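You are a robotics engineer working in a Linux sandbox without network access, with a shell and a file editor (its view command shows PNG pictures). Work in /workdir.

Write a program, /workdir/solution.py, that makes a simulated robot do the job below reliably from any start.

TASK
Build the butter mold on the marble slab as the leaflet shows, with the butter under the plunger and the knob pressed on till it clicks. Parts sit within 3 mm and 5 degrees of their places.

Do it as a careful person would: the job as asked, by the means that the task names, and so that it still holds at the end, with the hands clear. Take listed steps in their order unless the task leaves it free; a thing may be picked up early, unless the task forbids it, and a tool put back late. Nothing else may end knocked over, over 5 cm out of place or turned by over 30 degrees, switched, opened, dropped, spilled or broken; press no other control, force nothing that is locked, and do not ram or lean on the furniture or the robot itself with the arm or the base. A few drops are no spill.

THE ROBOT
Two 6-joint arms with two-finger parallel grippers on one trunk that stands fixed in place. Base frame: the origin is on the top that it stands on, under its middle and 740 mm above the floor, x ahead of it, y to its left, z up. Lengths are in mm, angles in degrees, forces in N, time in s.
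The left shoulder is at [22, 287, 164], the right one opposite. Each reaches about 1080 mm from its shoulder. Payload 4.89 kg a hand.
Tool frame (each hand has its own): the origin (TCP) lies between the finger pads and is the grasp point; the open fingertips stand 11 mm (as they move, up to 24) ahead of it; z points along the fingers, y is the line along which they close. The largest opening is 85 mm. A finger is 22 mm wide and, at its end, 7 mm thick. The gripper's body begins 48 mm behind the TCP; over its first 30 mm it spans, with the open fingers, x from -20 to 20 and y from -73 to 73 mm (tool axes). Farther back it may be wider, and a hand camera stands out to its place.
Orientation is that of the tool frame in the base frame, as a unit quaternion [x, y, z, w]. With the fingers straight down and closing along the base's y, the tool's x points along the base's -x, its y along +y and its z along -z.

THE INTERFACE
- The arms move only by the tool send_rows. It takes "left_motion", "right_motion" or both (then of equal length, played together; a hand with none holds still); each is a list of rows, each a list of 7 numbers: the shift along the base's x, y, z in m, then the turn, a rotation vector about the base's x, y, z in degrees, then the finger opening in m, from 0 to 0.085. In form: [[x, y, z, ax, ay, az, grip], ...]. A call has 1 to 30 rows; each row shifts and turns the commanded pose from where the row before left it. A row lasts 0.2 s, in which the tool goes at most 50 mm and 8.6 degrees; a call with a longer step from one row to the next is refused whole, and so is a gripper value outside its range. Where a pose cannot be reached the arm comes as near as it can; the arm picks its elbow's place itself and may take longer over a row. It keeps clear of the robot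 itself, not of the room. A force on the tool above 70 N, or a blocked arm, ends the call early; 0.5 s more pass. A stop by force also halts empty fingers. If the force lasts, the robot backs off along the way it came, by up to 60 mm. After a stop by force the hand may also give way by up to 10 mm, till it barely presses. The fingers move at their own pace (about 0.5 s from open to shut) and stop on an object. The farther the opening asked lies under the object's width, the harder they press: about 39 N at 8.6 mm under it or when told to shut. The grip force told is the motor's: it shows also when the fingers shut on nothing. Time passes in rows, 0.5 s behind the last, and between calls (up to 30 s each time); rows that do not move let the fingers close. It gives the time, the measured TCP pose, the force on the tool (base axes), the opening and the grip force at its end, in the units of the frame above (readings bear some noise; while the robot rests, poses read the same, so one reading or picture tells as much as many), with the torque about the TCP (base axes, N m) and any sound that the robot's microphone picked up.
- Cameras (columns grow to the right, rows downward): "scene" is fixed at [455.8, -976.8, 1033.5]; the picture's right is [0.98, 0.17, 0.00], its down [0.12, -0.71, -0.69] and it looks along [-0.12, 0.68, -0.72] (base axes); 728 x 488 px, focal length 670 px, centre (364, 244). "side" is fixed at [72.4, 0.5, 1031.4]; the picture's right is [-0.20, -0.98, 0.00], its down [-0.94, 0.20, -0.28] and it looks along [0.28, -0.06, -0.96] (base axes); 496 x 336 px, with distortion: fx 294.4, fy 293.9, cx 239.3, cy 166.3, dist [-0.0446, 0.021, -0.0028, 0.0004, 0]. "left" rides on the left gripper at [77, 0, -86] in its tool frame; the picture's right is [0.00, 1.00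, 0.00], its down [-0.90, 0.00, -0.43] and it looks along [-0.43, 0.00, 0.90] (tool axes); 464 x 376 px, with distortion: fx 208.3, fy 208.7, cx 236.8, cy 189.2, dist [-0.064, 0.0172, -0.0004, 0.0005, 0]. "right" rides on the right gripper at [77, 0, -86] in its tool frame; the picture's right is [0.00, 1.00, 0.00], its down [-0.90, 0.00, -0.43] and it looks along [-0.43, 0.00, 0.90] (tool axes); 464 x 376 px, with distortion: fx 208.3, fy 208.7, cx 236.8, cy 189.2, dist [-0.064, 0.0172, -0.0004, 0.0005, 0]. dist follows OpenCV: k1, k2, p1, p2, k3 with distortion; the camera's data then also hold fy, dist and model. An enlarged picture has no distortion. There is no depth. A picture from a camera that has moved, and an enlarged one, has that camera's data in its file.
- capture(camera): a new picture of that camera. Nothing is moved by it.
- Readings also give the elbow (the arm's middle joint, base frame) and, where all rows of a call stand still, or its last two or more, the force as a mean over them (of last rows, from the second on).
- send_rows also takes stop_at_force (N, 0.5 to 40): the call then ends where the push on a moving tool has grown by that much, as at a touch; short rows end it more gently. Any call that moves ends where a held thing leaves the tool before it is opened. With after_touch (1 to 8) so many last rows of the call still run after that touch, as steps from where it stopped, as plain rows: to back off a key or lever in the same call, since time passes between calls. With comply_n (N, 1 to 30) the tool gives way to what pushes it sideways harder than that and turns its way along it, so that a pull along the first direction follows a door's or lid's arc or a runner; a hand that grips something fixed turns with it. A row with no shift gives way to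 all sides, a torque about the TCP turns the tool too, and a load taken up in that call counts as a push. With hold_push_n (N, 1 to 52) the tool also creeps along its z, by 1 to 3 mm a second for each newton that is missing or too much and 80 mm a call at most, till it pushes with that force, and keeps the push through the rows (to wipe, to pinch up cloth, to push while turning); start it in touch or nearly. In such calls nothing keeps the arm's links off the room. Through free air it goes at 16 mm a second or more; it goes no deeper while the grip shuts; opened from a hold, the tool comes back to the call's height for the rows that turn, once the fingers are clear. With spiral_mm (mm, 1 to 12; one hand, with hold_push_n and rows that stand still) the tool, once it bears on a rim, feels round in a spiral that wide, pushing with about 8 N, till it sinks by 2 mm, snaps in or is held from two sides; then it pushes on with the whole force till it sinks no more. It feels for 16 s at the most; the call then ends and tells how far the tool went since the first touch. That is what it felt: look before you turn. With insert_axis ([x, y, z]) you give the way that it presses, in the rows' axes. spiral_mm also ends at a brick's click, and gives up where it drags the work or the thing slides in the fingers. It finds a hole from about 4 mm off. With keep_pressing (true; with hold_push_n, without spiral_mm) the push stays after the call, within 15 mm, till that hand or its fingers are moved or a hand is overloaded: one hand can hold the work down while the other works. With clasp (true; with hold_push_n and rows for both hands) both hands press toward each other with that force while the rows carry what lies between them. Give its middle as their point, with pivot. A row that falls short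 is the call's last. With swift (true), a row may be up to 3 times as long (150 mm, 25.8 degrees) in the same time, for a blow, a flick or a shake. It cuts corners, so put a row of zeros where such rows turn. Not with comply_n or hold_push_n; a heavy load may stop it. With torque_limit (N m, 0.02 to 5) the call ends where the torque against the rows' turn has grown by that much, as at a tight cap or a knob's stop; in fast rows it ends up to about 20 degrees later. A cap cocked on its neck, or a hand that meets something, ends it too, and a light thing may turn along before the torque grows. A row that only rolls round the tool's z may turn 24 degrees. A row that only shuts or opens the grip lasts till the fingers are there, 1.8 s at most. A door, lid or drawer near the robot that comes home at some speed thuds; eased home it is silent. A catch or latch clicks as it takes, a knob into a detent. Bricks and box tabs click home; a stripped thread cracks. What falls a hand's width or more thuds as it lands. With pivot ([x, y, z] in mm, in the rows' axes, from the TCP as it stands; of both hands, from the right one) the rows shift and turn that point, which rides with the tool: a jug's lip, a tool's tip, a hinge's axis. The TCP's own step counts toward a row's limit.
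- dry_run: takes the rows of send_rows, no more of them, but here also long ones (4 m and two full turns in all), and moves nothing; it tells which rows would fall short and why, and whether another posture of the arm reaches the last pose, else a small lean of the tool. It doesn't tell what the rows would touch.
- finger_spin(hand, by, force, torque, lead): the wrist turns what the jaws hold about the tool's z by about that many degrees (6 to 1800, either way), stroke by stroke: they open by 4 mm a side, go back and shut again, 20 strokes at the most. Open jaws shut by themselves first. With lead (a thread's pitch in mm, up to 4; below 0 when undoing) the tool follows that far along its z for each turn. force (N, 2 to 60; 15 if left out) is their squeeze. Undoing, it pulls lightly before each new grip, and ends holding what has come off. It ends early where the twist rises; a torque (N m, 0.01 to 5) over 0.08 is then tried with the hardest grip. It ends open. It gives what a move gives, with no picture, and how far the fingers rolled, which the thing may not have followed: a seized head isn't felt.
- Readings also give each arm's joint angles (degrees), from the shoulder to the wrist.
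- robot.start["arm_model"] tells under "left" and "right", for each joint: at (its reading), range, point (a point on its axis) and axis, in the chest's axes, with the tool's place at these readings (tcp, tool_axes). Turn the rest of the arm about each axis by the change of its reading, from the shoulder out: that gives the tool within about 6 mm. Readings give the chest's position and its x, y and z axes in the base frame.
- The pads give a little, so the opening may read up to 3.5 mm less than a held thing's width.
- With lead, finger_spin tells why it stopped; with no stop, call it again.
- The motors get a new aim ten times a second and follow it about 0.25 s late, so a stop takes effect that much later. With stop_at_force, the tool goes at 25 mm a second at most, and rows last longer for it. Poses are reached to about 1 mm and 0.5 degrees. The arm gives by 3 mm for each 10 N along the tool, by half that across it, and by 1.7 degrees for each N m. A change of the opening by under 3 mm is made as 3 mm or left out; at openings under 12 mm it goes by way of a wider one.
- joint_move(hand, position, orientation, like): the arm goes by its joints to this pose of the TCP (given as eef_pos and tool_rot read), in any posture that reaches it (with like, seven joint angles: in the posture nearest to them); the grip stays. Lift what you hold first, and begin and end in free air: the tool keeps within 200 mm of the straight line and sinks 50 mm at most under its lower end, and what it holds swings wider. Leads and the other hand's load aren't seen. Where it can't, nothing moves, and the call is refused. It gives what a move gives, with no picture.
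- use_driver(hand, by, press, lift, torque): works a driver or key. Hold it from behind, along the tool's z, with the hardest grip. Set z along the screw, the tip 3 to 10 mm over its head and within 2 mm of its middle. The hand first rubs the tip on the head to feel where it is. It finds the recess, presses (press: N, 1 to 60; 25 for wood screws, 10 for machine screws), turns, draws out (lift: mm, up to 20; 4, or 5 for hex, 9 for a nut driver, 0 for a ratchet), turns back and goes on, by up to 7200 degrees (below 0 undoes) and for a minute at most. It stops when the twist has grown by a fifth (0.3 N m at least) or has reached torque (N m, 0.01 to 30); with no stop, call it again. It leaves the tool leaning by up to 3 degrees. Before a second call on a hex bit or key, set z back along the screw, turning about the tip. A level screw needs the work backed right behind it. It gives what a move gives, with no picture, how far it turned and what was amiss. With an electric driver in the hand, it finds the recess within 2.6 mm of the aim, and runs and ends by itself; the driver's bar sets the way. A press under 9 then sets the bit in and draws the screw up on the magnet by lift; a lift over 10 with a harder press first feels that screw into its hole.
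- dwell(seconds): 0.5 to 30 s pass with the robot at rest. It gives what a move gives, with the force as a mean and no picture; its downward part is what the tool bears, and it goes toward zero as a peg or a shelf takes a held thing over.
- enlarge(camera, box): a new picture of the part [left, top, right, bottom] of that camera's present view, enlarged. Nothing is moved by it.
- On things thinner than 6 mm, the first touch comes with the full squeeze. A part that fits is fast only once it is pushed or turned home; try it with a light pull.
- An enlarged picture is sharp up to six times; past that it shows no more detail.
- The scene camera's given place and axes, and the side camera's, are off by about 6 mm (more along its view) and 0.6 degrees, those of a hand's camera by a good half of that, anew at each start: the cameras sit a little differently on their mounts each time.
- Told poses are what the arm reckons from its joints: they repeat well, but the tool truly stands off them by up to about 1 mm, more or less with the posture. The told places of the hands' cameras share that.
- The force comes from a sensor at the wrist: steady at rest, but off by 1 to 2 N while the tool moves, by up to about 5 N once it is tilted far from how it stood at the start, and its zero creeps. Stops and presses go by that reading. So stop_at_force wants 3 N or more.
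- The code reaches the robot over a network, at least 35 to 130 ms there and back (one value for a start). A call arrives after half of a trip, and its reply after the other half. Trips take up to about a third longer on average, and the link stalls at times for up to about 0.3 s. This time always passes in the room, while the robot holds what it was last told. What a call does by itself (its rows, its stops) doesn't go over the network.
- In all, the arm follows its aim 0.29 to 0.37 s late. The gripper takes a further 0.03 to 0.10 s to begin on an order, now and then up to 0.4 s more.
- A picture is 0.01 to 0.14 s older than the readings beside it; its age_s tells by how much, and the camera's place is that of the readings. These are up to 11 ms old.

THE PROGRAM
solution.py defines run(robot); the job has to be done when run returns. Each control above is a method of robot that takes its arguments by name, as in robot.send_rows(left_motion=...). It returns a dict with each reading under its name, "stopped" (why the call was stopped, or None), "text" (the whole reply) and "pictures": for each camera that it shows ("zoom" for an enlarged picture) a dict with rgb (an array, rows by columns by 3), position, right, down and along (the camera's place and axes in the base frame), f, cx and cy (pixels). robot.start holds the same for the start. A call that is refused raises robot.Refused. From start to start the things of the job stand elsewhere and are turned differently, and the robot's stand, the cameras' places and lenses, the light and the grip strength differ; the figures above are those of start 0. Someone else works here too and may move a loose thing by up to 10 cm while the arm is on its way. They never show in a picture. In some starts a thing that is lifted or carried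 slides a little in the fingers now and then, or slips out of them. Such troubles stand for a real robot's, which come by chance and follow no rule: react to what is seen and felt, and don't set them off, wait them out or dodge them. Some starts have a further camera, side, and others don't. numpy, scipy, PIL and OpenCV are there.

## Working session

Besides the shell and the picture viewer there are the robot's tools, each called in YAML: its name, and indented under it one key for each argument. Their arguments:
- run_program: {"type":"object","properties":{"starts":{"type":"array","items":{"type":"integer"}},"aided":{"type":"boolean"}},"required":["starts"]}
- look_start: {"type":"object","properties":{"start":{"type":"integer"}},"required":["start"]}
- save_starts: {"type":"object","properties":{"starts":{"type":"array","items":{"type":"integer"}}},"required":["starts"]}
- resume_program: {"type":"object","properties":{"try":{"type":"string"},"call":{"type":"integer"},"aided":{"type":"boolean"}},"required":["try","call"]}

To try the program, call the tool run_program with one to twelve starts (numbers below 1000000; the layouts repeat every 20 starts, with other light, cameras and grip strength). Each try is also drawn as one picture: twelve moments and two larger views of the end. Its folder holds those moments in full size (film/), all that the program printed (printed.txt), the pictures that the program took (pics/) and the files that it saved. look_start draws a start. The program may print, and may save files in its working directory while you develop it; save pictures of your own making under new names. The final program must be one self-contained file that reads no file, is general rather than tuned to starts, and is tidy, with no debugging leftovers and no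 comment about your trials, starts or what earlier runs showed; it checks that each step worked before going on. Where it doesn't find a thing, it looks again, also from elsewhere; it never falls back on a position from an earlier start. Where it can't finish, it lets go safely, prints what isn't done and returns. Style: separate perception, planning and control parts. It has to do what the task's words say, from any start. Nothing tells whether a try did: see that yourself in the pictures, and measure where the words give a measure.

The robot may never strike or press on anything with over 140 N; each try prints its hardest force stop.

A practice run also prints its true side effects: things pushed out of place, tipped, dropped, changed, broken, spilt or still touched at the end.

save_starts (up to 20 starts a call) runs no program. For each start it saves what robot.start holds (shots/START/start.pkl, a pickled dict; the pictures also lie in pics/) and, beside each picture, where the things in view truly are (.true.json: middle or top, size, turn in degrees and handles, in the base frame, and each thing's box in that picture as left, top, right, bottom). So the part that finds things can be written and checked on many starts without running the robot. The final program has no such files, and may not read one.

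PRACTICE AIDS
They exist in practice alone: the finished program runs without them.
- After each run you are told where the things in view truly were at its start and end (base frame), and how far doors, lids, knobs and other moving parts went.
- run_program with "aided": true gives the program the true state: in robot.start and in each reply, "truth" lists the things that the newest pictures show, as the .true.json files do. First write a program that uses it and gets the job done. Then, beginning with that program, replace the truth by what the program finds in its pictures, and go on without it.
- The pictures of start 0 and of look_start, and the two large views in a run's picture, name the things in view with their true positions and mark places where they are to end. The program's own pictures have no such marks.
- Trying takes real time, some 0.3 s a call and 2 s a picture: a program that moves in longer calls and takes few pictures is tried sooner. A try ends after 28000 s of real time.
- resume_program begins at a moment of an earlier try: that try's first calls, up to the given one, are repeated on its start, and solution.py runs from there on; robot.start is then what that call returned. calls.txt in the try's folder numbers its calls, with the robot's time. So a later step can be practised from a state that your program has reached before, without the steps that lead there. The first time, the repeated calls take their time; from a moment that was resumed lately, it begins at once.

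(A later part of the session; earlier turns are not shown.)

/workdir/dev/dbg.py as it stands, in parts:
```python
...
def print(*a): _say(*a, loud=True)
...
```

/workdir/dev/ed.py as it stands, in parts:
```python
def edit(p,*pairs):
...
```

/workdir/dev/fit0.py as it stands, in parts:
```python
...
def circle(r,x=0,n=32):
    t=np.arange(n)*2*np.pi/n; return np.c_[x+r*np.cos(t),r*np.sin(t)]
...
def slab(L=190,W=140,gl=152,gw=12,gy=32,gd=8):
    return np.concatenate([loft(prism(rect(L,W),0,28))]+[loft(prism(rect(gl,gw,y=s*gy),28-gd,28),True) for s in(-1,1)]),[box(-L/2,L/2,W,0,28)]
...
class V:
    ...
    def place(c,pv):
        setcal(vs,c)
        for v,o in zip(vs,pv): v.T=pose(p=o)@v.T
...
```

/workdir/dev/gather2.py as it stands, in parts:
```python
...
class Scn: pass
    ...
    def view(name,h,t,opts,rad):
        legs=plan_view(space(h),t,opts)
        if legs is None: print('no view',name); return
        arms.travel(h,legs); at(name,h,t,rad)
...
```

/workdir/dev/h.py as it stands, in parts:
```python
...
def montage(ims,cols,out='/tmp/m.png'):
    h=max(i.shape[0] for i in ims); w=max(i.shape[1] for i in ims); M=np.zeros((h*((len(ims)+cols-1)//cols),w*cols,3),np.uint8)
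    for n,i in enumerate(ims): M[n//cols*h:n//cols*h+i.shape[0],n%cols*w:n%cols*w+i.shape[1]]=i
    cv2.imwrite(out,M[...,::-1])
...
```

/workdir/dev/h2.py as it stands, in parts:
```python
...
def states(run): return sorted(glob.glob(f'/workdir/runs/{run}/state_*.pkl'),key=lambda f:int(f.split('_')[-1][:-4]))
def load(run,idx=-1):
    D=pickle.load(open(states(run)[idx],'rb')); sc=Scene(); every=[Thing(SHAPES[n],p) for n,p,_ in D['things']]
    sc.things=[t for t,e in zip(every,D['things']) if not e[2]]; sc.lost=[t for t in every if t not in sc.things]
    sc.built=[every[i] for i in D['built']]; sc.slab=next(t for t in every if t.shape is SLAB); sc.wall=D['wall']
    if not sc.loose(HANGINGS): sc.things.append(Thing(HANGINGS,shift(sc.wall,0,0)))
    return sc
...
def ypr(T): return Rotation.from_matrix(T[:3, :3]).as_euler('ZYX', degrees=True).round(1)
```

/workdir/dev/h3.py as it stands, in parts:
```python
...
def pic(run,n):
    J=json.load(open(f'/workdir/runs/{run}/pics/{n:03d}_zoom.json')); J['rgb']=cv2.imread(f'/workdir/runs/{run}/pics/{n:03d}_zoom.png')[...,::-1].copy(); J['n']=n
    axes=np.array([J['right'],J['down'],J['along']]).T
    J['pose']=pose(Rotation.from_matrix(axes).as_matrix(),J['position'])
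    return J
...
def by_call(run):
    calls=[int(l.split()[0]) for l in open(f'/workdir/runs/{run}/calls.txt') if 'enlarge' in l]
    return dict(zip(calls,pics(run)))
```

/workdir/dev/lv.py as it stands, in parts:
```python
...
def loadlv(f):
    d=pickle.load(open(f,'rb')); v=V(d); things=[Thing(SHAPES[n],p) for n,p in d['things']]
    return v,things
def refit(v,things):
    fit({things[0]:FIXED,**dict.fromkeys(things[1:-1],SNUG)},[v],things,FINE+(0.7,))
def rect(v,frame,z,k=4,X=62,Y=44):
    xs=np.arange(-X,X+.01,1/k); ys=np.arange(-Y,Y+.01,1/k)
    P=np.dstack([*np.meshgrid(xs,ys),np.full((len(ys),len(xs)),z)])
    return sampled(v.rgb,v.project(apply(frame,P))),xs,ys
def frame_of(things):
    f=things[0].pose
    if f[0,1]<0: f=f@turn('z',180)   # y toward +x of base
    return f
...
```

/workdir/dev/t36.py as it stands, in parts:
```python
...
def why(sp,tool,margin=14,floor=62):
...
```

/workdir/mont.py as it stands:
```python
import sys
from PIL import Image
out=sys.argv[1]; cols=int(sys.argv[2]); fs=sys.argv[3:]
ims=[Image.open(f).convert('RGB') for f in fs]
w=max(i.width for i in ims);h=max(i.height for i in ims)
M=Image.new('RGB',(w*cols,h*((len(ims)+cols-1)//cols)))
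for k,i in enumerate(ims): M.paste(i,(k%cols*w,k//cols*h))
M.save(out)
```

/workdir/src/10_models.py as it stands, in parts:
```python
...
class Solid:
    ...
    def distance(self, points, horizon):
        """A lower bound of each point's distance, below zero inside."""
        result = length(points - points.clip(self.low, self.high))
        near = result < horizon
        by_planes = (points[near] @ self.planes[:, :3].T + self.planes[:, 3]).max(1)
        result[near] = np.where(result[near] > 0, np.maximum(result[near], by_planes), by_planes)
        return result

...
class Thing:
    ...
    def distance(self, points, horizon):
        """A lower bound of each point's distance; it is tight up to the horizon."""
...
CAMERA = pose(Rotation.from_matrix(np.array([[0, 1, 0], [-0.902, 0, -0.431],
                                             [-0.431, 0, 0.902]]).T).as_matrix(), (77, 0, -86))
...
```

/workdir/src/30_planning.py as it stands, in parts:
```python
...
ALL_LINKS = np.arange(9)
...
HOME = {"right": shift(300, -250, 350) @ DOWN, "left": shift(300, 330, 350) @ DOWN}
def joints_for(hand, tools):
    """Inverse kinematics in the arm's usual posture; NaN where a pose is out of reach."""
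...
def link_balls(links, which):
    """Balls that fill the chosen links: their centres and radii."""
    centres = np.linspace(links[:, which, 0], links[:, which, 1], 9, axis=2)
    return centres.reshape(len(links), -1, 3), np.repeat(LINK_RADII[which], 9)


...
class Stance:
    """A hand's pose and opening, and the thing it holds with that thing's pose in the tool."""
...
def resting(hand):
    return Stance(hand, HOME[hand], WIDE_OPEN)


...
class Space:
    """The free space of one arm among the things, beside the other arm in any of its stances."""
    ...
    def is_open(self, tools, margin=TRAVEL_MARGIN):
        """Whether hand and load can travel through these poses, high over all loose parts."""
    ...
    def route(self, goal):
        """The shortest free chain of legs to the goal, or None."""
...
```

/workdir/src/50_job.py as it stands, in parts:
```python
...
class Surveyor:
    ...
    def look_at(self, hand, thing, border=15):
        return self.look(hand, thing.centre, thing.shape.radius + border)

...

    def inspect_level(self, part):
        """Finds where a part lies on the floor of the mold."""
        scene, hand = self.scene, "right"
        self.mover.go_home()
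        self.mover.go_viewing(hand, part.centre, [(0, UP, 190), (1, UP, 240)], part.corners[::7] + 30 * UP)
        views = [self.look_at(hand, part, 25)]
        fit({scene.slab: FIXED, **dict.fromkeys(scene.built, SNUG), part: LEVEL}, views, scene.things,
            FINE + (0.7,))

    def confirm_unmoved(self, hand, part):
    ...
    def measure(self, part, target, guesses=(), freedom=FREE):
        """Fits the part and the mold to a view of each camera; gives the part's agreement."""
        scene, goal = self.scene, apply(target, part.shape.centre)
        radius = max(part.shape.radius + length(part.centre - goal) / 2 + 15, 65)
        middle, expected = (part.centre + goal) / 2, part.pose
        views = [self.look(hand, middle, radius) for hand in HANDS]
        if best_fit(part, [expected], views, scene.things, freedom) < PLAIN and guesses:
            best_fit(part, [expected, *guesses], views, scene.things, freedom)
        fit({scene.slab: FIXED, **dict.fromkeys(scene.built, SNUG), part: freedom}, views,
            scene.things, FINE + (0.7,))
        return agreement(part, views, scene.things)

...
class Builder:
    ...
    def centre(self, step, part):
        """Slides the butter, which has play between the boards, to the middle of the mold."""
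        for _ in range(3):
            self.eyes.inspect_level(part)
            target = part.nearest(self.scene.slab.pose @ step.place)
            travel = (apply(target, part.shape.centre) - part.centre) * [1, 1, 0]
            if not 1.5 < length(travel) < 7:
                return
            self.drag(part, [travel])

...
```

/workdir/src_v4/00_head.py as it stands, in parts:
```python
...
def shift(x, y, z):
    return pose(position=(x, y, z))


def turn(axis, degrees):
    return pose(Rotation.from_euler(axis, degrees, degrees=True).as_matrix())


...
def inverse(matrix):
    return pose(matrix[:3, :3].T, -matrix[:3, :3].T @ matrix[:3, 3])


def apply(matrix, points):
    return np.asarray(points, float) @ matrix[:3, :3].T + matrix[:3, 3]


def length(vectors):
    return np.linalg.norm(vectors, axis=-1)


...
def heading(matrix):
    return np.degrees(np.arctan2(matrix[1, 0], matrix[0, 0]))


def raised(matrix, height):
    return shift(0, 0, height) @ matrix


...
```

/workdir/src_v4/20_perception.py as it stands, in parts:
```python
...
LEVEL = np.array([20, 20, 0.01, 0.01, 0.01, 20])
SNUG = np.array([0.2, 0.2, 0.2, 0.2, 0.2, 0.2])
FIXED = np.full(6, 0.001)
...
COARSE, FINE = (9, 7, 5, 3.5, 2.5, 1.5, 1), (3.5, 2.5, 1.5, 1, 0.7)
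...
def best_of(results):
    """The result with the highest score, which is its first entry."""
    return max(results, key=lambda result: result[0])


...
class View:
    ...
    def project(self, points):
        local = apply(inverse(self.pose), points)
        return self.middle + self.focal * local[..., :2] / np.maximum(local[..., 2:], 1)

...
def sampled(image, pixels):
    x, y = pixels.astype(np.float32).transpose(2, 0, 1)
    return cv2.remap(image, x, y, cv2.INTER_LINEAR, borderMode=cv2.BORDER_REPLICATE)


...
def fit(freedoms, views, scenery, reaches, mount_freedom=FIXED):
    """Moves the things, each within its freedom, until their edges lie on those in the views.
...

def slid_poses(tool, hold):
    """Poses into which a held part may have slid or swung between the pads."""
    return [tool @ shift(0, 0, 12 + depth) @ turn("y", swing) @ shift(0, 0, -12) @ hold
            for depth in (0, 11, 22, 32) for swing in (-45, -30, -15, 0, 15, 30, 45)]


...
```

View /tmp/m.png

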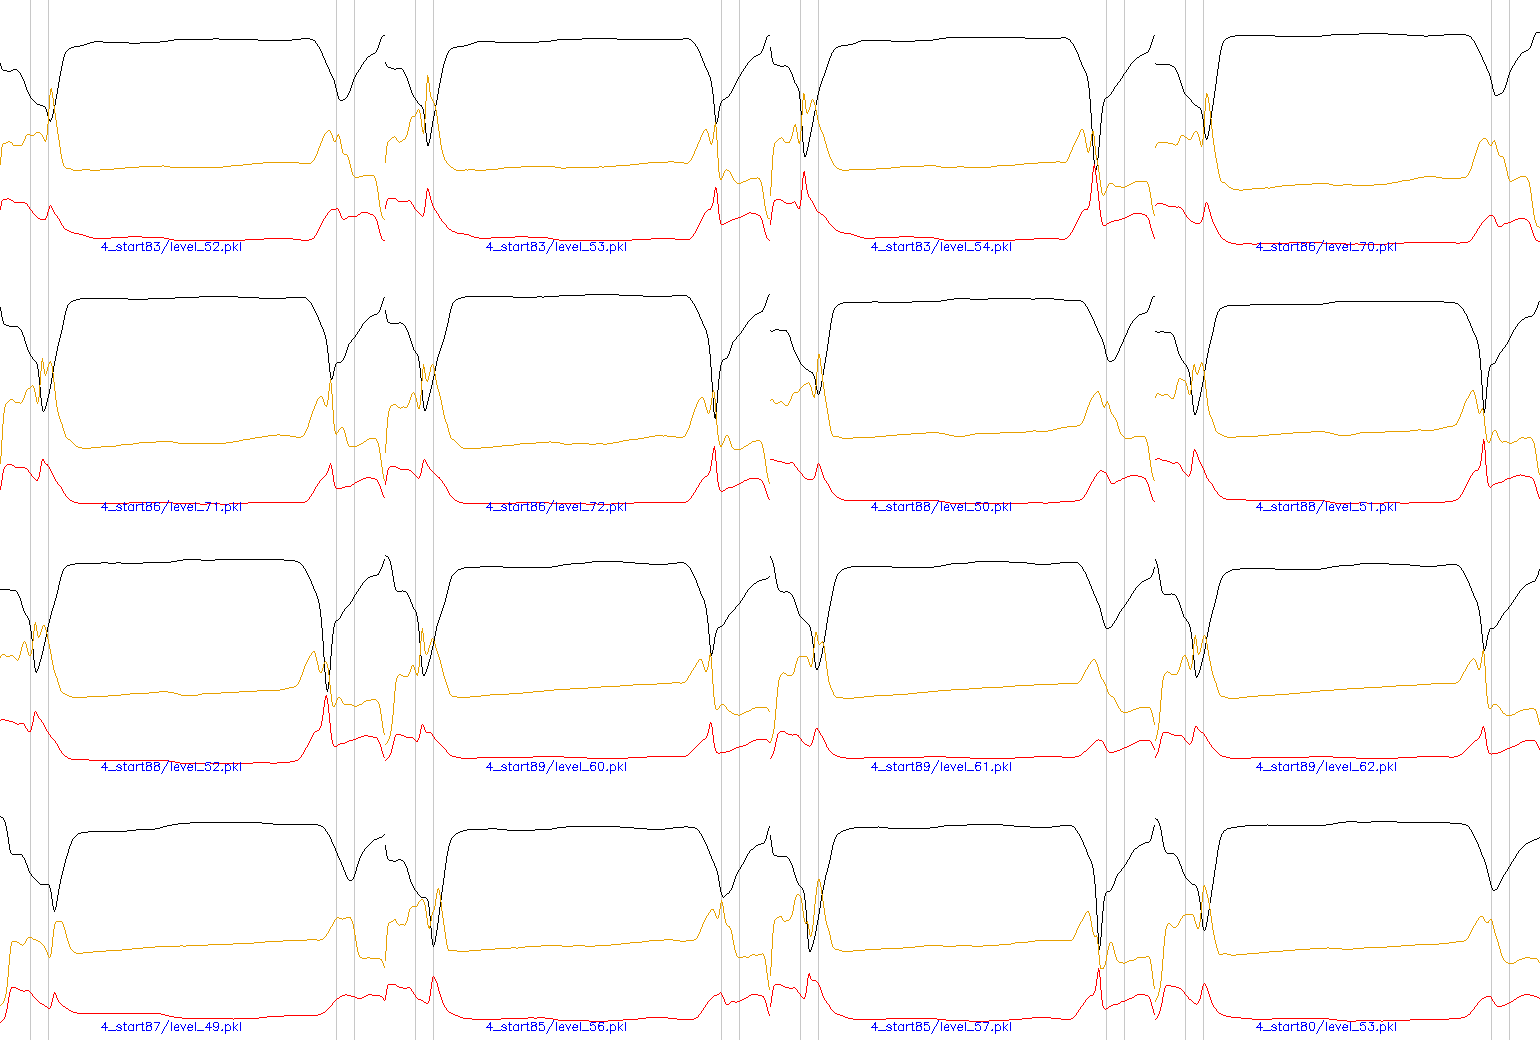

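```bash
cd /workdir/dev; export OMP_NUM_THREADS=1; cat > lv4.py <<'E'
from lv import *
def outline_search(view, place, half, z, mode):
    steps=np.arange(-50,50.01,0.25); res=[]
    for yaw in np.arange(-6,6.1,0.75):
        fr=place@turn('z',yaw)
        P=np.dstack([*np.meshgrid(steps,steps),np.full((len(steps),)*2,z)])
        im=sampled(view.rgb[...,1].copy(),view.project(apply(fr,P)))+10
        score,off=1,[]
        for axis,(h,other) in enumerate((half,half[::-1])):
            prof=np.compress(abs(steps)<other-5,im,axis).mean(axis)
            g=1/prof if mode=='dark' else abs(np.gradient(prof**-mode))
            c=np.arange(-5,5.01,.25)
            both=np.interp(c-h,steps,g)*np.interp(c+h,steps,g)
            score*=both.max(); off.append(c[both.argmax()])
        res.append((score,fr@shift(*off,0),yaw))
    return best_of(res)
fs=[f for r in sys.argv[1:] for f in sorted(glob.glob(f'/workdir/runs/{r}/level_*.pkl'))]
for f in fs:
    v,th=loadlv(f); refit(v,th); fr=frame_of(th)
    b=apply(inverse(fr),th[-1].centre); out=''
    for mode in ('dark',.01,1,2):
        s,p,yaw=outline_search(v,fr,(42.1,24.05),54,mode); rel=inverse(fr)@p
        out+=f' | {mode}: {rel[0,3]:5.2f} {rel[1,3]:5.2f} {yaw:5.2f}'
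    print(f[14:].ljust(28),f'old {b[0]:5.1f} {b[1]:5.1f}',out)
E
python3 lv4.py '*'
```

```text
025_start50/level_54.pkl     old   0.4   2.8  | dark: -0.50  1.25  0.00 | 0.01:  0.50  2.75  0.00 | 1:  0.50  2.50  0.00 | 2:  0.50  2.25  0.00
025_start50/level_55.pkl     old   0.8  -1.1  | dark: -0.25 -0.50  0.00 | 0.01:  0.75 -1.00  0.00 | 1:  0.75 -1.00  0.00 | 2:  0.75 -1.00  0.00
025_start51/level_46.pkl     old  -0.3  -2.0  | dark:  0.49 -1.01 -0.75 | 0.01: -0.27 -1.75 -0.75 | 1: -0.27 -1.75 -0.75 | 2: -0.27 -1.50 -0.75
025_start51/level_47.pkl     old  -0.4  -1.5  | dark:  0.49 -0.51 -0.75 | 0.01: -0.27 -1.25 -0.75 | 1: -0.27 -1.25 -0.75 | 2: -0.26 -1.00 -0.75
025_start51/level_48.pkl     old  -0.1   0.0  | dark:  0.76  0.74 -0.75 | 0.01:  0.00  0.25 -0.75 | 1:  0.00  0.25 -0.75 | 2:  0.00  0.25 -0.75
025_start52/level_51.pkl     old  -0.5   2.8  | dark: -1.50  1.75  0.00 | 0.01: -0.50  2.75  0.00 | 1: -0.50  2.50  0.00 | 2: -0.50  2.50  0.00
025_start52/level_52.pkl     old  -0.4  -0.3  | dark: -1.25  0.50  0.00 | 0.01: -0.50 -0.24 -0.75 | 1: -0.50  0.01 -0.75 | 2: -0.50  0.01 -0.75
025_start53/level_45.pkl     old   0.1  -1.0  | dark: -0.76 -0.23 -1.50 | 0.01: -0.03 -1.00 -1.50 | 1: -0.02 -0.75 -1.50 | 2: -0.02 -0.75 -1.50
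025_start54/level_47.pkl     old   1.0  -1.2  | dark:  1.77 -0.43  2.25 | 0.01:  1.05 -1.21  2.25 | 1:  1.04 -0.96  2.25 | 2:  1.04 -0.96  2.25
025_start54/level_48.pkl     old   0.8  -1.1  | dark:  1.52 -0.44  2.25 | 0.01:  0.79 -0.97  2.25 | 1:  0.79 -0.97  2.25 | 2:  0.79 -0.97  2.25
025_start55/level_54.pkl     old   0.1   2.3  | dark:  0.75  0.75  0.00 | 0.01:  0.25  2.25  0.00 | 1:  0.25  2.00  0.00 | 2:  0.24  0.50  0.75
025_start55/level_55.pkl     old   0.1   1.7  | dark:  0.75 -0.50  0.00 | 0.01:  0.25  1.50  0.00 | 1:  0.25 -1.00  0.00 | 2:  0.25 -1.00  0.00
025_start55/level_56.pkl     old  -0.1   1.5  | dark:  0.50 -1.00  0.00 | 0.01: -0.00 -1.50  0.00 | 1: -0.00 -1.50  0.00 | 2: -0.00 -1.50  0.00
025_start57/level_48.pkl     old   0.6  -0.6  | dark: -0.25  0.01 -2.25 | 0.01:  0.48 -0.52 -2.25 | 1:  0.48 -0.52 -2.25 | 2:  0.48 -0.52 -2.25
025_start58/level_65.pkl     old  -1.9  -0.5  | dark: -1.24  0.30 -2.25 | 0.01: -1.77 -0.41 -3.00 | 1: -1.77 -0.41 -3.00 | 2: -1.76 -0.16 -3.00
025_start58/level_66.pkl     old  -0.3   0.2  | dark:  0.28  0.74 -2.25 | 0.01: -0.17  2.01 -2.25 | 1: -0.24  0.26 -2.25 | 2: -0.24  0.26 -2.25
025_start59/level_51.pkl     old   1.3   3.7  | dark:  1.77  1.73 -0.75 | 0.01:  1.30  3.48 -0.75 | 1:  1.28  1.98 -0.75 | 2:  1.28  1.98 -0.75
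025_start59/level_52.pkl     old   0.4  -0.3  | dark:  1.01  0.22 -1.50 | 0.01:  0.49 -0.26 -1.50 | 1:  0.49 -0.26 -1.50 | 2:  0.49 -0.26 -1.50
033_start60/level_72.pkl     old   1.4  -1.1  | dark:  0.50 -0.25  0.00 | 0.01:  1.50 -1.00  0.00 | 1:  1.50 -0.75  0.00 | 2:  1.50 -0.75  0.00
033_start60/level_73.pkl     old   0.7   0.4  | dark:  0.00  1.00  0.00 | 0.01:  0.75  2.25  0.00 | 1:  0.75  2.00  0.00 | 2:  0.75  0.50  0.00
033_start61/level_62.pkl     old   0.3  -1.3  | dark: -0.74 -0.51  0.75 | 0.01:  0.27 -1.25  0.75 | 1:  0.27 -1.25  0.75 | 2:  0.25 -1.00  0.00
033_start62/level_68.pkl     old   0.5  -0.4  | dark: -0.24  0.26 -1.50 | 0.01:  0.49 -0.27 -2.25 | 1:  0.49 -0.27 -2.25 | 2:  0.49 -0.26 -1.50
033_start63/level_64.pkl     old   1.7   2.6  | dark:  1.23  0.55  2.25 | 0.01:  1.75  0.07  2.25 | 1:  1.75  0.07  2.25 | 2:  1.75  0.07  2.25
033_start63/level_65.pkl     old   1.5  -1.2  | dark:  0.77 -0.47  2.25 | 0.01:  1.55 -1.19  2.25 | 1:  1.54 -0.94  2.25 | 2:  1.54 -0.94  2.25
033_start63/level_66.pkl     old   1.0  -0.1  | dark:  0.23  0.51  2.25 | 0.01:  1.01 -0.21  2.25 | 1:  1.00  0.04  2.25 | 2:  1.00  0.04  2.25
033_start64/level_73.pkl     old   1.0  -1.2  | dark:  0.01 -0.50  0.75 | 0.01:  1.01 -0.99  0.75 | 1:  1.01 -0.99  0.75 | 2:  1.01 -0.99  0.75
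033_start64/level_74.pkl     old   0.1   0.2  | dark:  0.75  0.75  0.00 | 0.01:  0.00  2.25  0.00 | 1: -0.00  0.25  0.75 | 2: -0.00  0.25  0.75
033_start65/level_56.pkl     old   1.1  -2.4  | dark:  0.25 -1.75  0.00 | 0.01:  1.00 -2.25  0.00 | 1:  1.00 -2.25  0.00 | 2:  1.00 -2.00  0.00
033_start65/level_57.pkl     old   0.5  -0.7  | dark: -0.25  0.00  0.00 | 0.01:  0.50 -0.75  0.00 | 1:  0.50 -0.50  0.00 | 2:  0.50 -0.50  0.00
033_start66/level_61.pkl     old   0.2   1.3  | dark: -0.77  1.49  0.75 | 0.01:  0.17  3.01  1.50 | 1:  0.18  2.76  1.50 | 2:  0.24  1.00  0.75
033_start67/level_55.pkl     old   0.4  -0.8  | dark: -0.49 -0.26  1.50 | 0.01:  0.23  1.50  0.75 | 1:  0.27 -0.74  1.50 | 2:  0.27 -0.74  1.50
033_start68/level_56.pkl     old   0.9  -1.0  | dark: -0.00 -0.25 -0.75 | 0.01:  0.74 -1.01 -0.75 | 1:  0.74 -0.76 -0.75 | 2:  0.74 -0.76 -0.75
033_start69/level_62.pkl     old   0.5  -2.2  | dark:  1.25 -1.50  0.00 | 0.01:  0.53 -2.24  0.75 | 1:  0.50 -2.00  0.00 | 2:  0.50 -2.00  0.00
033_start69/level_63.pkl     old   0.3  -0.0  | dark:  1.00  0.75  0.00 | 0.01:  0.25  2.25  0.00 | 1:  0.25  0.25  0.00 | 2:  0.25  0.25  0.00
038_start65/level_24.pkl     old   2.8  -0.6  | dark:  3.72 -2.30 -0.75 | 0.01:  2.99 -1.04 -0.75 | 1:  2.98 -1.29 -0.75 | 2:  3.21 -2.79 -0.75
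038_start65/level_25.pkl     old   0.1   1.9  | dark:  1.25 -0.27 -0.75 | 0.01:  0.50  0.24 -0.75 | 1:  0.50  0.24 -0.75 | 2:  0.75  0.24 -0.75
038_start65/level_26.pkl     old  -0.0   1.5  | dark:  1.24 -0.52 -0.75 | 0.01:  0.28  1.24 -1.50 | 1:  0.25 -0.25 -0.75 | 2:  0.50 -0.26 -0.75
039_start70/level_60.pkl     old   0.5   3.2  | dark: -0.29  1.49  1.50 | 0.01:  0.42  3.01  1.50 | 1:  0.42  3.01  1.50 | 2:  0.47  1.01  1.50
039_start70/level_61.pkl     old   0.4  -0.4  | dark: -0.51  0.23  2.25 | 0.01:  0.51 -0.23  2.25 | 1:  0.26 -0.24  2.25 | 2:  0.26 -0.24  2.25
039_start71/level_55.pkl     old   3.1   3.2  | dark:  2.00  2.25  0.00 | 0.01:  3.00  3.00  0.00 | 1:  3.00  1.75  0.00 | 2:  3.00  1.75  0.00
039_start71/level_56.pkl     old   0.8  -0.0  | dark: -0.25  0.75  0.00 | 0.01:  0.75  2.25  0.00 | 1:  0.75  0.25  0.00 | 2:  0.75  0.25  0.00
039_start72/level_56.pkl     old  -0.1  -0.9  | dark:  0.50 -0.26 -0.75 | 0.01: -0.01 -1.00 -0.75 | 1: -0.01 -0.75 -0.75 | 2: -0.01 -0.75 -0.75
039_start73/level_57.pkl     old   0.0   1.5  | dark:  0.75  1.00  0.00 | 0.01:  0.00  0.50  0.00 | 1: -0.00  0.75  0.00 | 2: -0.00  1.25  0.00
039_start74/level_54.pkl     old  -0.4  -0.6  | dark:  0.25  0.25 -0.75 | 0.01: -0.51 -0.49 -0.75 | 1: -0.51 -0.49 -0.75 | 2: -0.50 -0.24 -0.75
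039_start75/level_81.pkl     old  -0.1   2.2  | dark:  0.50  1.25  0.00 | 0.01:  0.04  2.75 -0.75 | 1:  0.02  1.50 -0.75 | 2: -0.00  1.50  0.00
039_start75/level_82.pkl     old  -0.3   1.8  | dark:  0.25  0.25 -0.75 | 0.01: -0.23  1.50 -0.75 | 1: -0.26 -0.50 -0.75 | 2: -0.25 -0.25 -0.75
039_start75/level_83.pkl     old   0.3   0.5  | dark: -0.52 -1.49 -0.75 | 0.01:  0.22 -2.25 -0.75 | 1:  0.22 -2.25 -0.75 | 2:  0.22 -2.00 -0.75
039_start76/level_59.pkl     old  -0.2  -0.1  | dark:  2.74  0.54  0.75 | 0.01:  2.25  0.03  0.75 | 1:  2.25  0.03  0.75 | 2:  2.25  0.03  0.75
039_start77/level_65.pkl     old  -0.5   2.7  | dark:  0.00  1.25  0.00 | 0.01: -0.50  2.50  0.00 | 1: -0.50  2.25  0.00 | 2: -0.50  2.25  0.00
039_start77/level_66.pkl     old  -0.3   2.4  | dark:  0.25  1.00  0.00 | 0.01: -0.25  2.25  0.00 | 1: -0.25  2.00  0.00 | 2: -0.25  1.75  0.00
039_start77/level_67.pkl     old  -0.3   1.8  | dark:  0.25 -0.25  0.00 | 0.01: -0.24 -0.75  0.75 | 1: -0.24 -0.75  0.75 | 2: -0.24 -0.75  0.75
039_start79/level_63.pkl     old   0.5  -1.9  | dark: -0.50 -1.25  0.00 | 0.01:  0.53 -1.99  0.75 | 1:  0.52 -1.74  0.75 | 2:  0.52 -1.74  0.75
039_start79/level_64.pkl     old   0.2  -0.8  | dark: -0.75 -0.01  0.75 | 0.01:  0.25  2.00  0.00 | 1:  0.26 -0.75  0.75 | 2:  0.26 -0.50  0.75
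043_start78/level_32.pkl     old   1.7   3.2  | dark:  0.77  1.49 -0.75 | 0.01:  1.54  2.98 -0.75 | 1:  1.54  2.98 -0.75 | 2:  1.54  2.73 -0.75
043_start78/level_33.pkl     old   0.2  -1.6  | dark: -0.76 -0.99 -0.75 | 0.01:  0.21 -1.51 -1.50 | 1:  0.21 -1.51 -1.50 | 2:  0.22 -1.26 -1.50
043_start78/level_34.pkl     old  -0.1  -0.7  | dark: -1.00  0.03 -1.50 | 0.01: -0.01 -0.50 -1.50 | 1: -0.01 -0.50 -1.50 | 2: -0.01 -0.50 -1.50
044_start80/level_53.pkl     old   0.0  -0.6  | dark: -1.00  0.26 -0.75 | 0.01: -0.01 -0.50 -0.75 | 1: -0.00 -0.25 -0.75 | 2: -0.00 -0.25 -0.75
044_start81/level_69.pkl     old  -1.1  -0.3  | dark: -0.49  0.26 -1.50 | 0.01: -1.01 -0.22 -1.50 | 1: -1.01 -0.22 -1.50 | 2: -1.01 -0.22 -1.50
044_start82/level_57.pkl     old   0.2  -1.6  | dark: -0.75 -1.00  0.00 | 0.01:  0.25 -1.50  0.00 | 1:  0.25 -1.50  0.00 | 2:  0.25 -1.50  0.00
044_start82/level_58.pkl     old   0.3  -1.5  | dark: -0.50 -0.75  0.00 | 0.01:  0.25 -1.50  0.00 | 1:  0.25 -1.25  0.00 | 2:  0.25 -1.25  0.00
044_start83/level_52.pkl     old   0.5   2.3  | dark:  1.25  0.50  0.00 | 0.01:  0.50  2.25  0.00 | 1:  0.50  0.00  0.00 | 2:  0.50  0.00  0.00
044_start83/level_53.pkl     old   0.5   1.7  | dark:  1.25 -0.75  0.00 | 0.01:  0.50 -1.25  0.00 | 1:  0.50 -1.25  0.00 | 2:  0.50 -1.25  0.00
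044_start83/level_54.pkl     old   0.8  -0.8  | dark:  0.00 -2.00  0.00 | 0.01:  0.75 -2.75  0.00 | 1:  0.75 -2.50  0.00 | 2:  0.75 -2.50  0.00
044_start84/level_75.pkl     old   0.1  -1.6  | dark: -1.00 -0.75  0.00 | 0.01:  0.00 -1.50  0.00 | 1:  0.00 -1.25  0.00 | 2:  0.00 -1.25  0.00
044_start84/level_76.pkl     old   0.0  -0.8  | dark:  0.75 -0.00  0.00 | 0.01:  0.00 -0.75  0.00 | 1:  0.00 -0.50  0.00 | 2:  0.00 -0.50  0.00
044_start85/level_56.pkl     old   0.7   2.2  | dark:  1.50  0.25  0.00 | 0.01:  0.75 -0.50  0.00 | 1:  0.75 -0.50  0.00 | 2:  0.75 -0.25  0.00
044_start85/level_57.pkl     old   0.1   1.4  | dark:  0.75 -1.25  0.00 | 0.01:  0.25 -1.75  0.00 | 1:  0.25 -1.75  0.00 | 2:  0.25 -1.75  0.00
044_start86/level_70.pkl     old   0.5   2.7  | dark:  1.25  0.75  0.00 | 0.01:  0.50  2.50  0.00 | 1:  0.50  0.00  0.00 | 2:  0.50  0.25  0.00
044_start86/level_71.pkl     old   0.6   1.7  | dark: -0.25 -0.75  0.00 | 0.01:  0.75 -1.25  0.00 | 1:  0.75 -1.25  0.00 | 2:  0.75 -1.25  0.00
044_start86/level_72.pkl     old   0.7   1.6  | dark: -0.25 -1.25  0.00 | 0.01:  0.75 -1.75  0.00 | 1:  0.75 -1.75  0.00 | 2:  0.75 -1.75  0.00
044_start87/level_49.pkl     old   0.4   1.3  | dark: -0.52  1.24  0.75 | 0.01:  0.48  1.51  0.75 | 1:  0.48  1.51  0.75 | 2:  0.23  1.50  0.75
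044_start88/level_50.pkl     old  -0.4   2.1  | dark:  0.25  0.25  0.75 | 0.01: -0.25 -0.25  0.75 | 1: -0.25 -0.25  0.75 | 2: -0.25 -0.25  0.75
044_start88/level_51.pkl     old  -0.2   1.8  | dark:  0.52 -1.24  0.75 | 0.01: -0.23 -1.75  0.75 | 1: -0.23 -1.75  0.75 | 2: -0.23 -1.75  0.75
044_start88/level_52.pkl     old  -0.1  -0.7  | dark:  0.52 -1.74  0.75 | 0.01:  0.03 -2.50  0.75 | 1:  0.03 -2.50  0.75 | 2:  0.03 -2.25  0.75
044_start89/level_60.pkl     old  -0.0  -2.3  | dark: -1.00 -1.50  0.00 | 0.01: -0.00 -2.25  0.00 | 1:  0.00 -2.00  0.00 | 2:  0.00 -2.00  0.00
044_start89/level_61.pkl     old   0.2   2.4  | dark: -0.75  0.00  0.00 | 0.01:  0.24 -0.75 -0.75 | 1:  0.25 -0.75  0.00 | 2:  0.25 -0.75  0.00
044_start89/level_62.pkl     old   0.4   1.3  | dark: -0.50 -1.00  0.00 | 0.01:  0.25 -1.75  0.00 | 1:  0.25 -1.50  0.00 | 2:  0.25 -1.50  0.00
```

```bash
cd /workdir; cp -r src src_v5; export OMP_NUM_THREADS=1; PYTHONPATH=dev python3 - <<'E'
from ed import edit
edit('src/20_perception.py',('''def slid_poses(tool, hold):''','''def crevice_middle(part, place, view):
    """The middle of a block that lies between walls near the place, seen from above.

    The walls' shadows look like the block's edges, so this goes by the dark crevice round it.
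    """
    half = np.ptp(part.shape.corners, axis=0) / 2
    frame = shift(*place[:2], part.centre[2] + half[2] - 4) @ turn("z", heading(part.pose))
    offsets, along = np.meshgrid(np.arange(-4.5, 4.6, 0.25), np.linspace(-0.7, 0.7, 30))
    middle = np.r_[place[:2], part.centre[2]]
    for index in range(4):
        side = frame @ turn("z", 90 * index)
        probes = np.dstack([half[index % 2] + offsets, half[1 - index % 2] * along, 0 * along])
        brightness = sampled(view.rgb, view.project(apply(side, probes))).sum((0, 2))
        middle += offsets[0, brightness.argmin()] / 2 * side[:3, 0]
    return middle


def slid_poses(tool, hold):'''))
edit('src/50_job.py',('''        views = [self.look_at(hand, part, 25)]
        fit({scene.slab: FIXED, **dict.fromkeys(scene.built, SNUG), part: LEVEL}, views, scene.things,
            FINE + (0.7,))
''','''        view = self.look_at(hand, part, 25)
        self.fit_with_mold(part, [view], LEVEL)
        if length((part.centre - scene.slab.centre)[:2]) < 7:
            middle = crevice_middle(part, scene.slab.centre, view)
            part.pose = shift(*(middle - part.centre)) @ part.pose
'''),('''        fit({scene.slab: FIXED, **dict.fromkeys(scene.built, SNUG), part: freedom}, views,
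            scene.things, FINE + (0.7,))
        return''','''        self.fit_with_mold(part, views, freedom)
        return'''),('''    def inspect_level(self, part):''','''    def fit_with_mold(self, part, views, freedom):
        """Fits the part together with the mold, whose edges set the views right."""
        scene = self.scene
        fit({scene.slab: FIXED, **dict.fromkeys(scene.built, SNUG), part: freedom}, views,
            scene.things, FINE + (0.7,))

    def inspect_level(self, part):'''))
E
cd dev; cat > lv5.py <<'E'
from lv import *
fs=[f for r in sys.argv[1:] for f in sorted(glob.glob(f'/workdir/runs/{r}/level_*.pkl'))]
ims=[]
for f in fs:
    v,th=loadlv(f); refit(v,th); fr=frame_of(th); part=th[-1]
    b=apply(inverse(fr),part.centre); m=crevice_middle(part,th[0].centre,v); part.pose=shift(*(m-part.centre))@part.pose; m=apply(inverse(fr),m)
    im,xs,ys=rect(v,fr,54,k=2,X=52,Y=35); im=np.clip(255*(im/220).clip(0,1)**.6,0,255).astype(np.uint8).copy()
    rel=shift(*m[:2],0)@turn('z',heading(inverse(fr)@part.pose))
    for sx in(-1,1):
        for t in(-.8,0,.8):
            for q in((sx*42,t*24,0),(t*42,sx*24,0)):
                x,y,_=apply(rel,q); cv2.circle(im,(int(round((x+52)*2)),int(round((y+35)*2))),1,(255,0,0),-1)
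    cv2.putText(im,f"{f.split('/')[-2][-2:]} {m[:2].round(1)}",(40,70),0,.45,(0,0,255),1); ims.append(im)
montage(ims,9)
E
python3 lv5.py '*'
```

```text
(no output)
```

View /tmp/m.png

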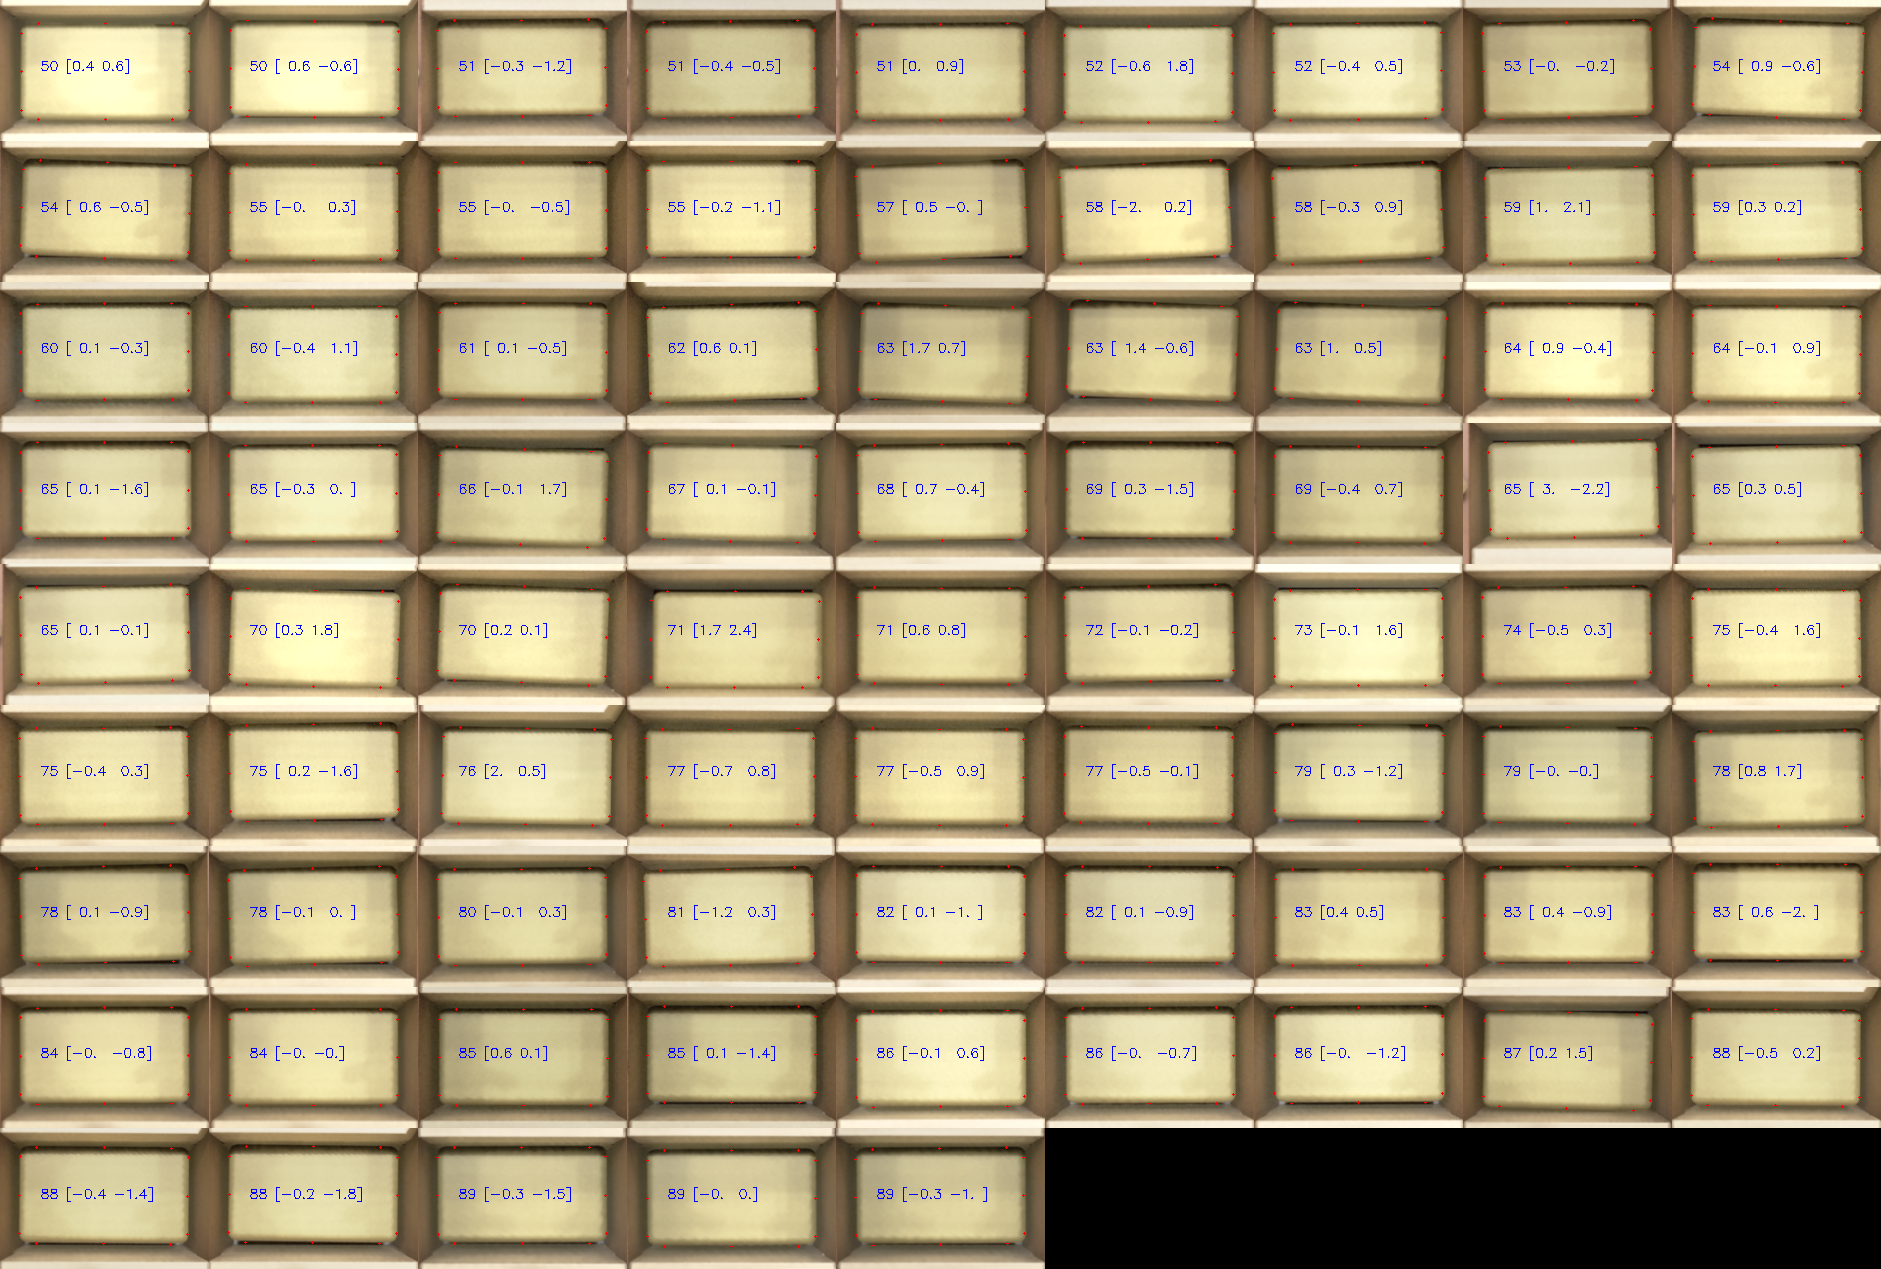

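```bash
cd /workdir; sed -i 's/if not 1.5 < length(travel) < 7:/if not 1.3 < length(travel) < 7:/' src/50_job.py; awk -F'[][ ]+' '$2>=270 && $2<=325' runs/044_start82/log.txt | cut -c1-250; sed -n 296,318p runs/044_start82/calls.txt | cut -c1-250; cat dev/t36.py
```

```text
[270   620]   measure plunger 0.86 off [ 0.2  -0.88  0.41  0.01  0.13 -0.12] # 65 1.2s 
[270   620] STATE 6 built
[279   640]   fit yoke 0.97 [ 172.5 -148.9   24.3] [89.9  0.  -0. ] # 66 0.9s locate
[279   640] plan_pick ('left', 'yoke', array([ 172., -149.,   44.]), 'lean', 0, 'open', 56, '', 'handovers', 0, 'seat lean', 0) 0.4s
[281   646]   fingers left 56 gap 56.3 N 0.1
[283   651]   fit yoke 0.94 [ 172.5 -149.2   24.2] [89.8 -0.1  0.3] # 67 0.1s confirm_unmoved
[284   655]   feel left free left [ 0.79  0.28 -0.48] F [ 0.1 -0.2  0.6] 
[285   656]   fingers left 26 gap 36.0 N 24.1
[289   673]   fit slab 0.68 [255.3  94.2  14. ] [91.5 -0.  -0. ] # 68 0.6s confirm_slab
[289   673]   fit slab 0.67 [254.1  93.9  14. ] [91.7 -0.  -0. ] # 69 1.6s locate
[291   673]   measure yoke 0.92 off [ 0.44  0.75 87.79 -0.29 -0.31 -0.23] # 70 1.1s 
[292   679]   feel left free left [-0.29  0.31  0.01] F [ 0.2  0.6 -0.2] 
[294   679]   measure yoke 0.91 off [-0.07 -0.12 48.75  0.18 -0.17 -0.25] # 71 1.2s 
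[295   682]   feel left free left [-0.18  0.11  0.15] F [ 0.   0.6 -0.1] 
[297   690]   feel left stop left [-0.14  0.59 -2.15] F [0.5 0.1 2. ] 
[298   692]   fingers left 56 gap 56.3 N 0.1
[301   694]   measure yoke 0.90 off [-0.72 -0.61  0.28 -0.08 -0.09 -0.22] # 72 1.4s 
[301   694] STATE 7 built
[304   708] Trying again: there is no free way for the right hand.
[306   717] Trying again: there is no free way for the right hand.
[308   726] Trying again: there is no free way for the right hand.
[310   734] Trying again: there is no free way for the right hand.
[312   742] Trying again: there is no free way for the right hand.
[313   742]       >> send_rows None ['right hand out of reach, approached as far as the arm can: row 1 (row 1: joint 3 at its end (1 is at the shoulder); short by 13.0 mm and 0.0 degrees)']
[313   745] Trying again: the right hand did not get where it was sent.
[314   745]       >> send_rows None ['right hand out of reach, approached as far as the arm can: row 1 (row 1: joint 3 at its end (1 is at the shoulder); short by 14.0 mm and 0.0 degrees)']
[314   746] Trying again: the right hand did not get where it was sent.
[322   765]   fit knob 0.96 [ 260.8 -142.7   26. ] [-0.1 -0.4 -0.2] # 73 0.7s locate
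[322   765] plan_pick ('right', 'knob', array([ 261., -143.,   45.]), 'lean', 0, 'open', 58, '', 'handovers', 0, 'seat lean', 0) 0.9s
[323   768]   fingers right 58 gap 58.0 N 0.0
[325   772]   fit knob 0.91 [ 260.5 -142.2   26.2] [ 0.7  0.1 -0.2] # 74 0.1s confirm_unmoved
296 688.4 s send_rows
297 690.1 s send_rows
298 691.5 s send_rows
299 693.5 s send_rows
300 693.6 s enlarge
301 693.8 s enlarge
302 697.5 s send_rows
303 705.2 s send_rows
304 707.9 s send_rows
305 712.5 s send_rows
306 716.8 s send_rows
307 721.3 s send_rows
308 725.5 s send_rows
309 729.8 s send_rows
310 734.0 s send_rows
311 738.2 s send_rows
312 742.4 s send_rows
313 744.7 s send_rows
314 745.7 s send_rows
315 748.9 s joint_move
316 750.3 s send_rows
317 750.4 s enlarge
318 750.6 s enlarge
from h2 import *
from collections import Counter
def why(sp,tool,margin=14,floor=62):
    hand,opening=sp.stance.hand,sp.stance.opening; tools=tool[None]; joints=joints_for(hand,tools)
    if not reachable(hand,tools,opening).all(): return 'unreach'
    st=replace(sp.stance,tool=tools)
    if not apart(st,sp.others[0]).all(): return 'arms'
    if not sp.arm_fits(tools).all(): return 'arm-thing'
    P=apply(tool,gripper(round(opening)).skin)
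    for t in sp.things:
        if t.distance(P,20).min()<margin: return 'hand-%s'%str(t)[:7]
    if sp.stance.load is not None:
        skin=apply(tool@sp.stance.hold,sp.stance.load.shape.skin)
        for t in sp.things:
            if t.distance(skin,40).min()<margin+20: return 'load-%s'%str(t)[:7]
    return 'ok'
def why_app(sc,s,o):
    place={s.load:s.tool@s.hold}; out=[]
    for play in (20,8):
        sp=Space(sc,Stance(s.hand,s.tool,s.opening+play),[o],place)
        out.append(why(sp,s.tool,3,0))
        if out[-1]=='ok': out[-1]='ok:'+why(sp,shift(*(-57*s.tool[:3,2]))@s.tool)
    return out[-1]
if __name__=='__main__':
 rng=np.random.default_rng(0)
 for run in ('039_start77','039_start70'):
  sc=load(run); k=sc.loose(KNOB)[0]; put(k,(248.4,-151.1,26.1),(1.1,0,179.9)); print(run,sc.wall)
  giver,w=next(pickings(sc,[k]))
  centres, radii = hand_balls(inverse(giver.hold)[None], giver.opening + 10)
  gaps = (length(fists_on(KNOB)[:, :, None] - centres) - radii - radii[:, None]).min((1, 2))
  ang=angle(KNOB.grip_tools[:,:3,2],inverse(giver.hold)[:3,2])
  middle = shift(*-giver.load.shape.centre)
  places=np.tile(ALL_TURNS,(10,1,1)); places[:,:3,3]=rng.uniform((140,-200,160),(440,200,450),(len(places),3)); places=places@middle
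  for a in (180,150,120):
    i=[i for i in np.argsort(-gaps) if abs(ang[i]-a)<2][0]
    taker=holding(OTHER[giver.hand],k,KNOB.grips[i])
    costs = sum(strain(stance.hand, places @ inverse(stance.hold)) for stance in (giver, taker))
    idx=sc.cheapest(costs); P=places[idx]
    one,two=(replace(s,tool=P@inverse(s.hold)) for s in (giver,taker))
    ap=apart(one,two); f=[Space(sc,s,[resting(OTHER[s.hand])]).arm_fits(s.tool) for s in (one,two)]; free=ap&f[0]&f[1]
    C=Counter()
    for n in np.flatnonzero(free)[:60]:
        o,w=(replace(s,tool=P[n]@inverse(s.hold)) for s in (giver,taker))
        C[tuple([why(Space(sc, s, [resting(OTHER[s.hand])]),s.tool) for s in (o,w)]+[why_app(sc,w,o),why_app(sc,o,w)])]+=1
    print(a,C.most_common(7))
```

```bash
cd /workdir/dev; export OMP_NUM_THREADS=1; cat > t40.py <<'E'
from h3 import *
from t36 import why
run='044_start82'; bc=by_call(run)
idx=[i for i,f in enumerate(states(run)) if f.endswith('301.pkl')][0]; sc=load(run,idx)
T={h:pic(run,bc[c])['pose']@inverse(CAMERA) for h,c in (('right',300),('left',301))}
for h in T: print(h,T[h][:3,3],ypr(T[h]),joints_for(h,T[h]))
R=Stance('right',T['right'],85); L=Stance('left',T['left'],56)
for nm,l in (('at',L),('home',resting('left'))):
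    sp=Space(sc,R,[l]); print(nm,why(sp,R.tool,10),sp.is_open(R.tool,10),sp.route(HOME['right']) is not None, why(sp,HOME['right']))
    for dz in (0,50,100,200): print(dz,why(sp,raised(R.tool,dz),10))
sp=Space(sc,L,[R]); print('left',why(sp,L.tool,10),sp.route(HOME['left']) is not None, why(sp,HOME['left']))
print(sc.wall)
E
python3 t40.py; ls ../runs/044_start82/film
```

```text
right [348.06 -61.25 167.93] [  75.6  -31.6 -132.2] [[ 12.14   9.94 112.43  80.93  49.81  86.46]]
left [256.    92.83 151.28] [  91.3   -0.  -179.7] [[ 38.39 -11.84 130.21 118.16  89.83 -50.26]]
at arm-thing False True ok
0 arm-thing
50 arm-thing
100 arm-thing
200 arm-thing
home arm-thing False True ok
0 arm-thing
50 arm-thing
100 arm-thing
200 arm-thing
left ok True ok
619.0
00_0s.png
01_29s.png
02_75s.png
03_96s.png
04_132s.png
05_196s.png
06_252s.png
07_352s.png
08_441s.png
09_553s.png
10_765s.png
11_836s.png
```

```bash
cd /workdir/dev; export OMP_NUM_THREADS=1; cat >> t40.py <<'E'
for dz in (0,50,100,200):
    st=replace(R,tool=raised(R.tool,dz)); c,r=link_balls(st.links,ALL_LINKS[2:]); c=c.reshape(-1,3)
    print(dz,'wall',(sc.wall-c[:,0]-r).min().round(1),'floor',(c[:,2]-r).min().round(1),[(str(t),(t.distance(c,80)-r).min().round(1),(t.distance(c,80)-r).argmin()//9+2) for t in sc.things if (t.distance(c,80)-r).min()<30])
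print(st.links)
E
python3 t40.py | tail -50; python3 ../mont.py /tmp/m.png 2 ../runs/044_start82/film/09_553s.png ../runs/044_start82/film/10_765s.png
```

```text
right [348.06 -61.25 167.93] [  75.6  -31.6 -132.2] [[ 12.14   9.94 112.43  80.93  49.81  86.46]]
left [256.    92.83 151.28] [  91.3   -0.  -179.7] [[ 38.39 -11.84 130.21 118.16  89.83 -50.26]]
at arm-thing False True ok
0 arm-thing
50 arm-thing
100 arm-thing
200 arm-thing
home arm-thing False True ok
0 arm-thing
50 arm-thing
100 arm-thing
200 arm-thing
left ok True ok
619.0
0 wall 65.9 floor 104.0 [('things on the wall', np.float64(17.7), np.int64(6))]
50 wall 65.9 floor 104.0 [('things on the wall', np.float64(-8.0), np.int64(8))]
100 wall 65.9 floor 104.0 [('things on the wall', np.float64(-44.1), np.int64(8))]
200 wall 65.9 floor 104.0 [('things on the wall', np.float64(-44.1), np.int64(8))]
[[[[  60.   -420.      4.  ]
   [  60.   -420.     64.  ]]

  [[  60.   -420.     64.  ]
   [  60.   -420.    184.  ]]

  [[  52.01 -382.85  164.  ]
   [  26.77 -265.53  164.  ]]

  [[  30.98 -285.09  164.  ]
   [  42.75 -282.55  563.82]]

  [[  68.93 -400.69  588.81]
   [  41.59 -273.6   588.81]]

  [[  71.03 -410.47  588.81]
   [ 453.94 -328.1   572.71]]

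  [[ 458.15 -347.65  572.71]
   [ 428.71 -210.78  572.71]]

  [[ 419.91 -205.52  579.32]
   [ 507.85 -186.6   499.9 ]]

  [[ 513.12 -198.67  517.97]
   [ 437.52 -135.73  449.25]]]]
```

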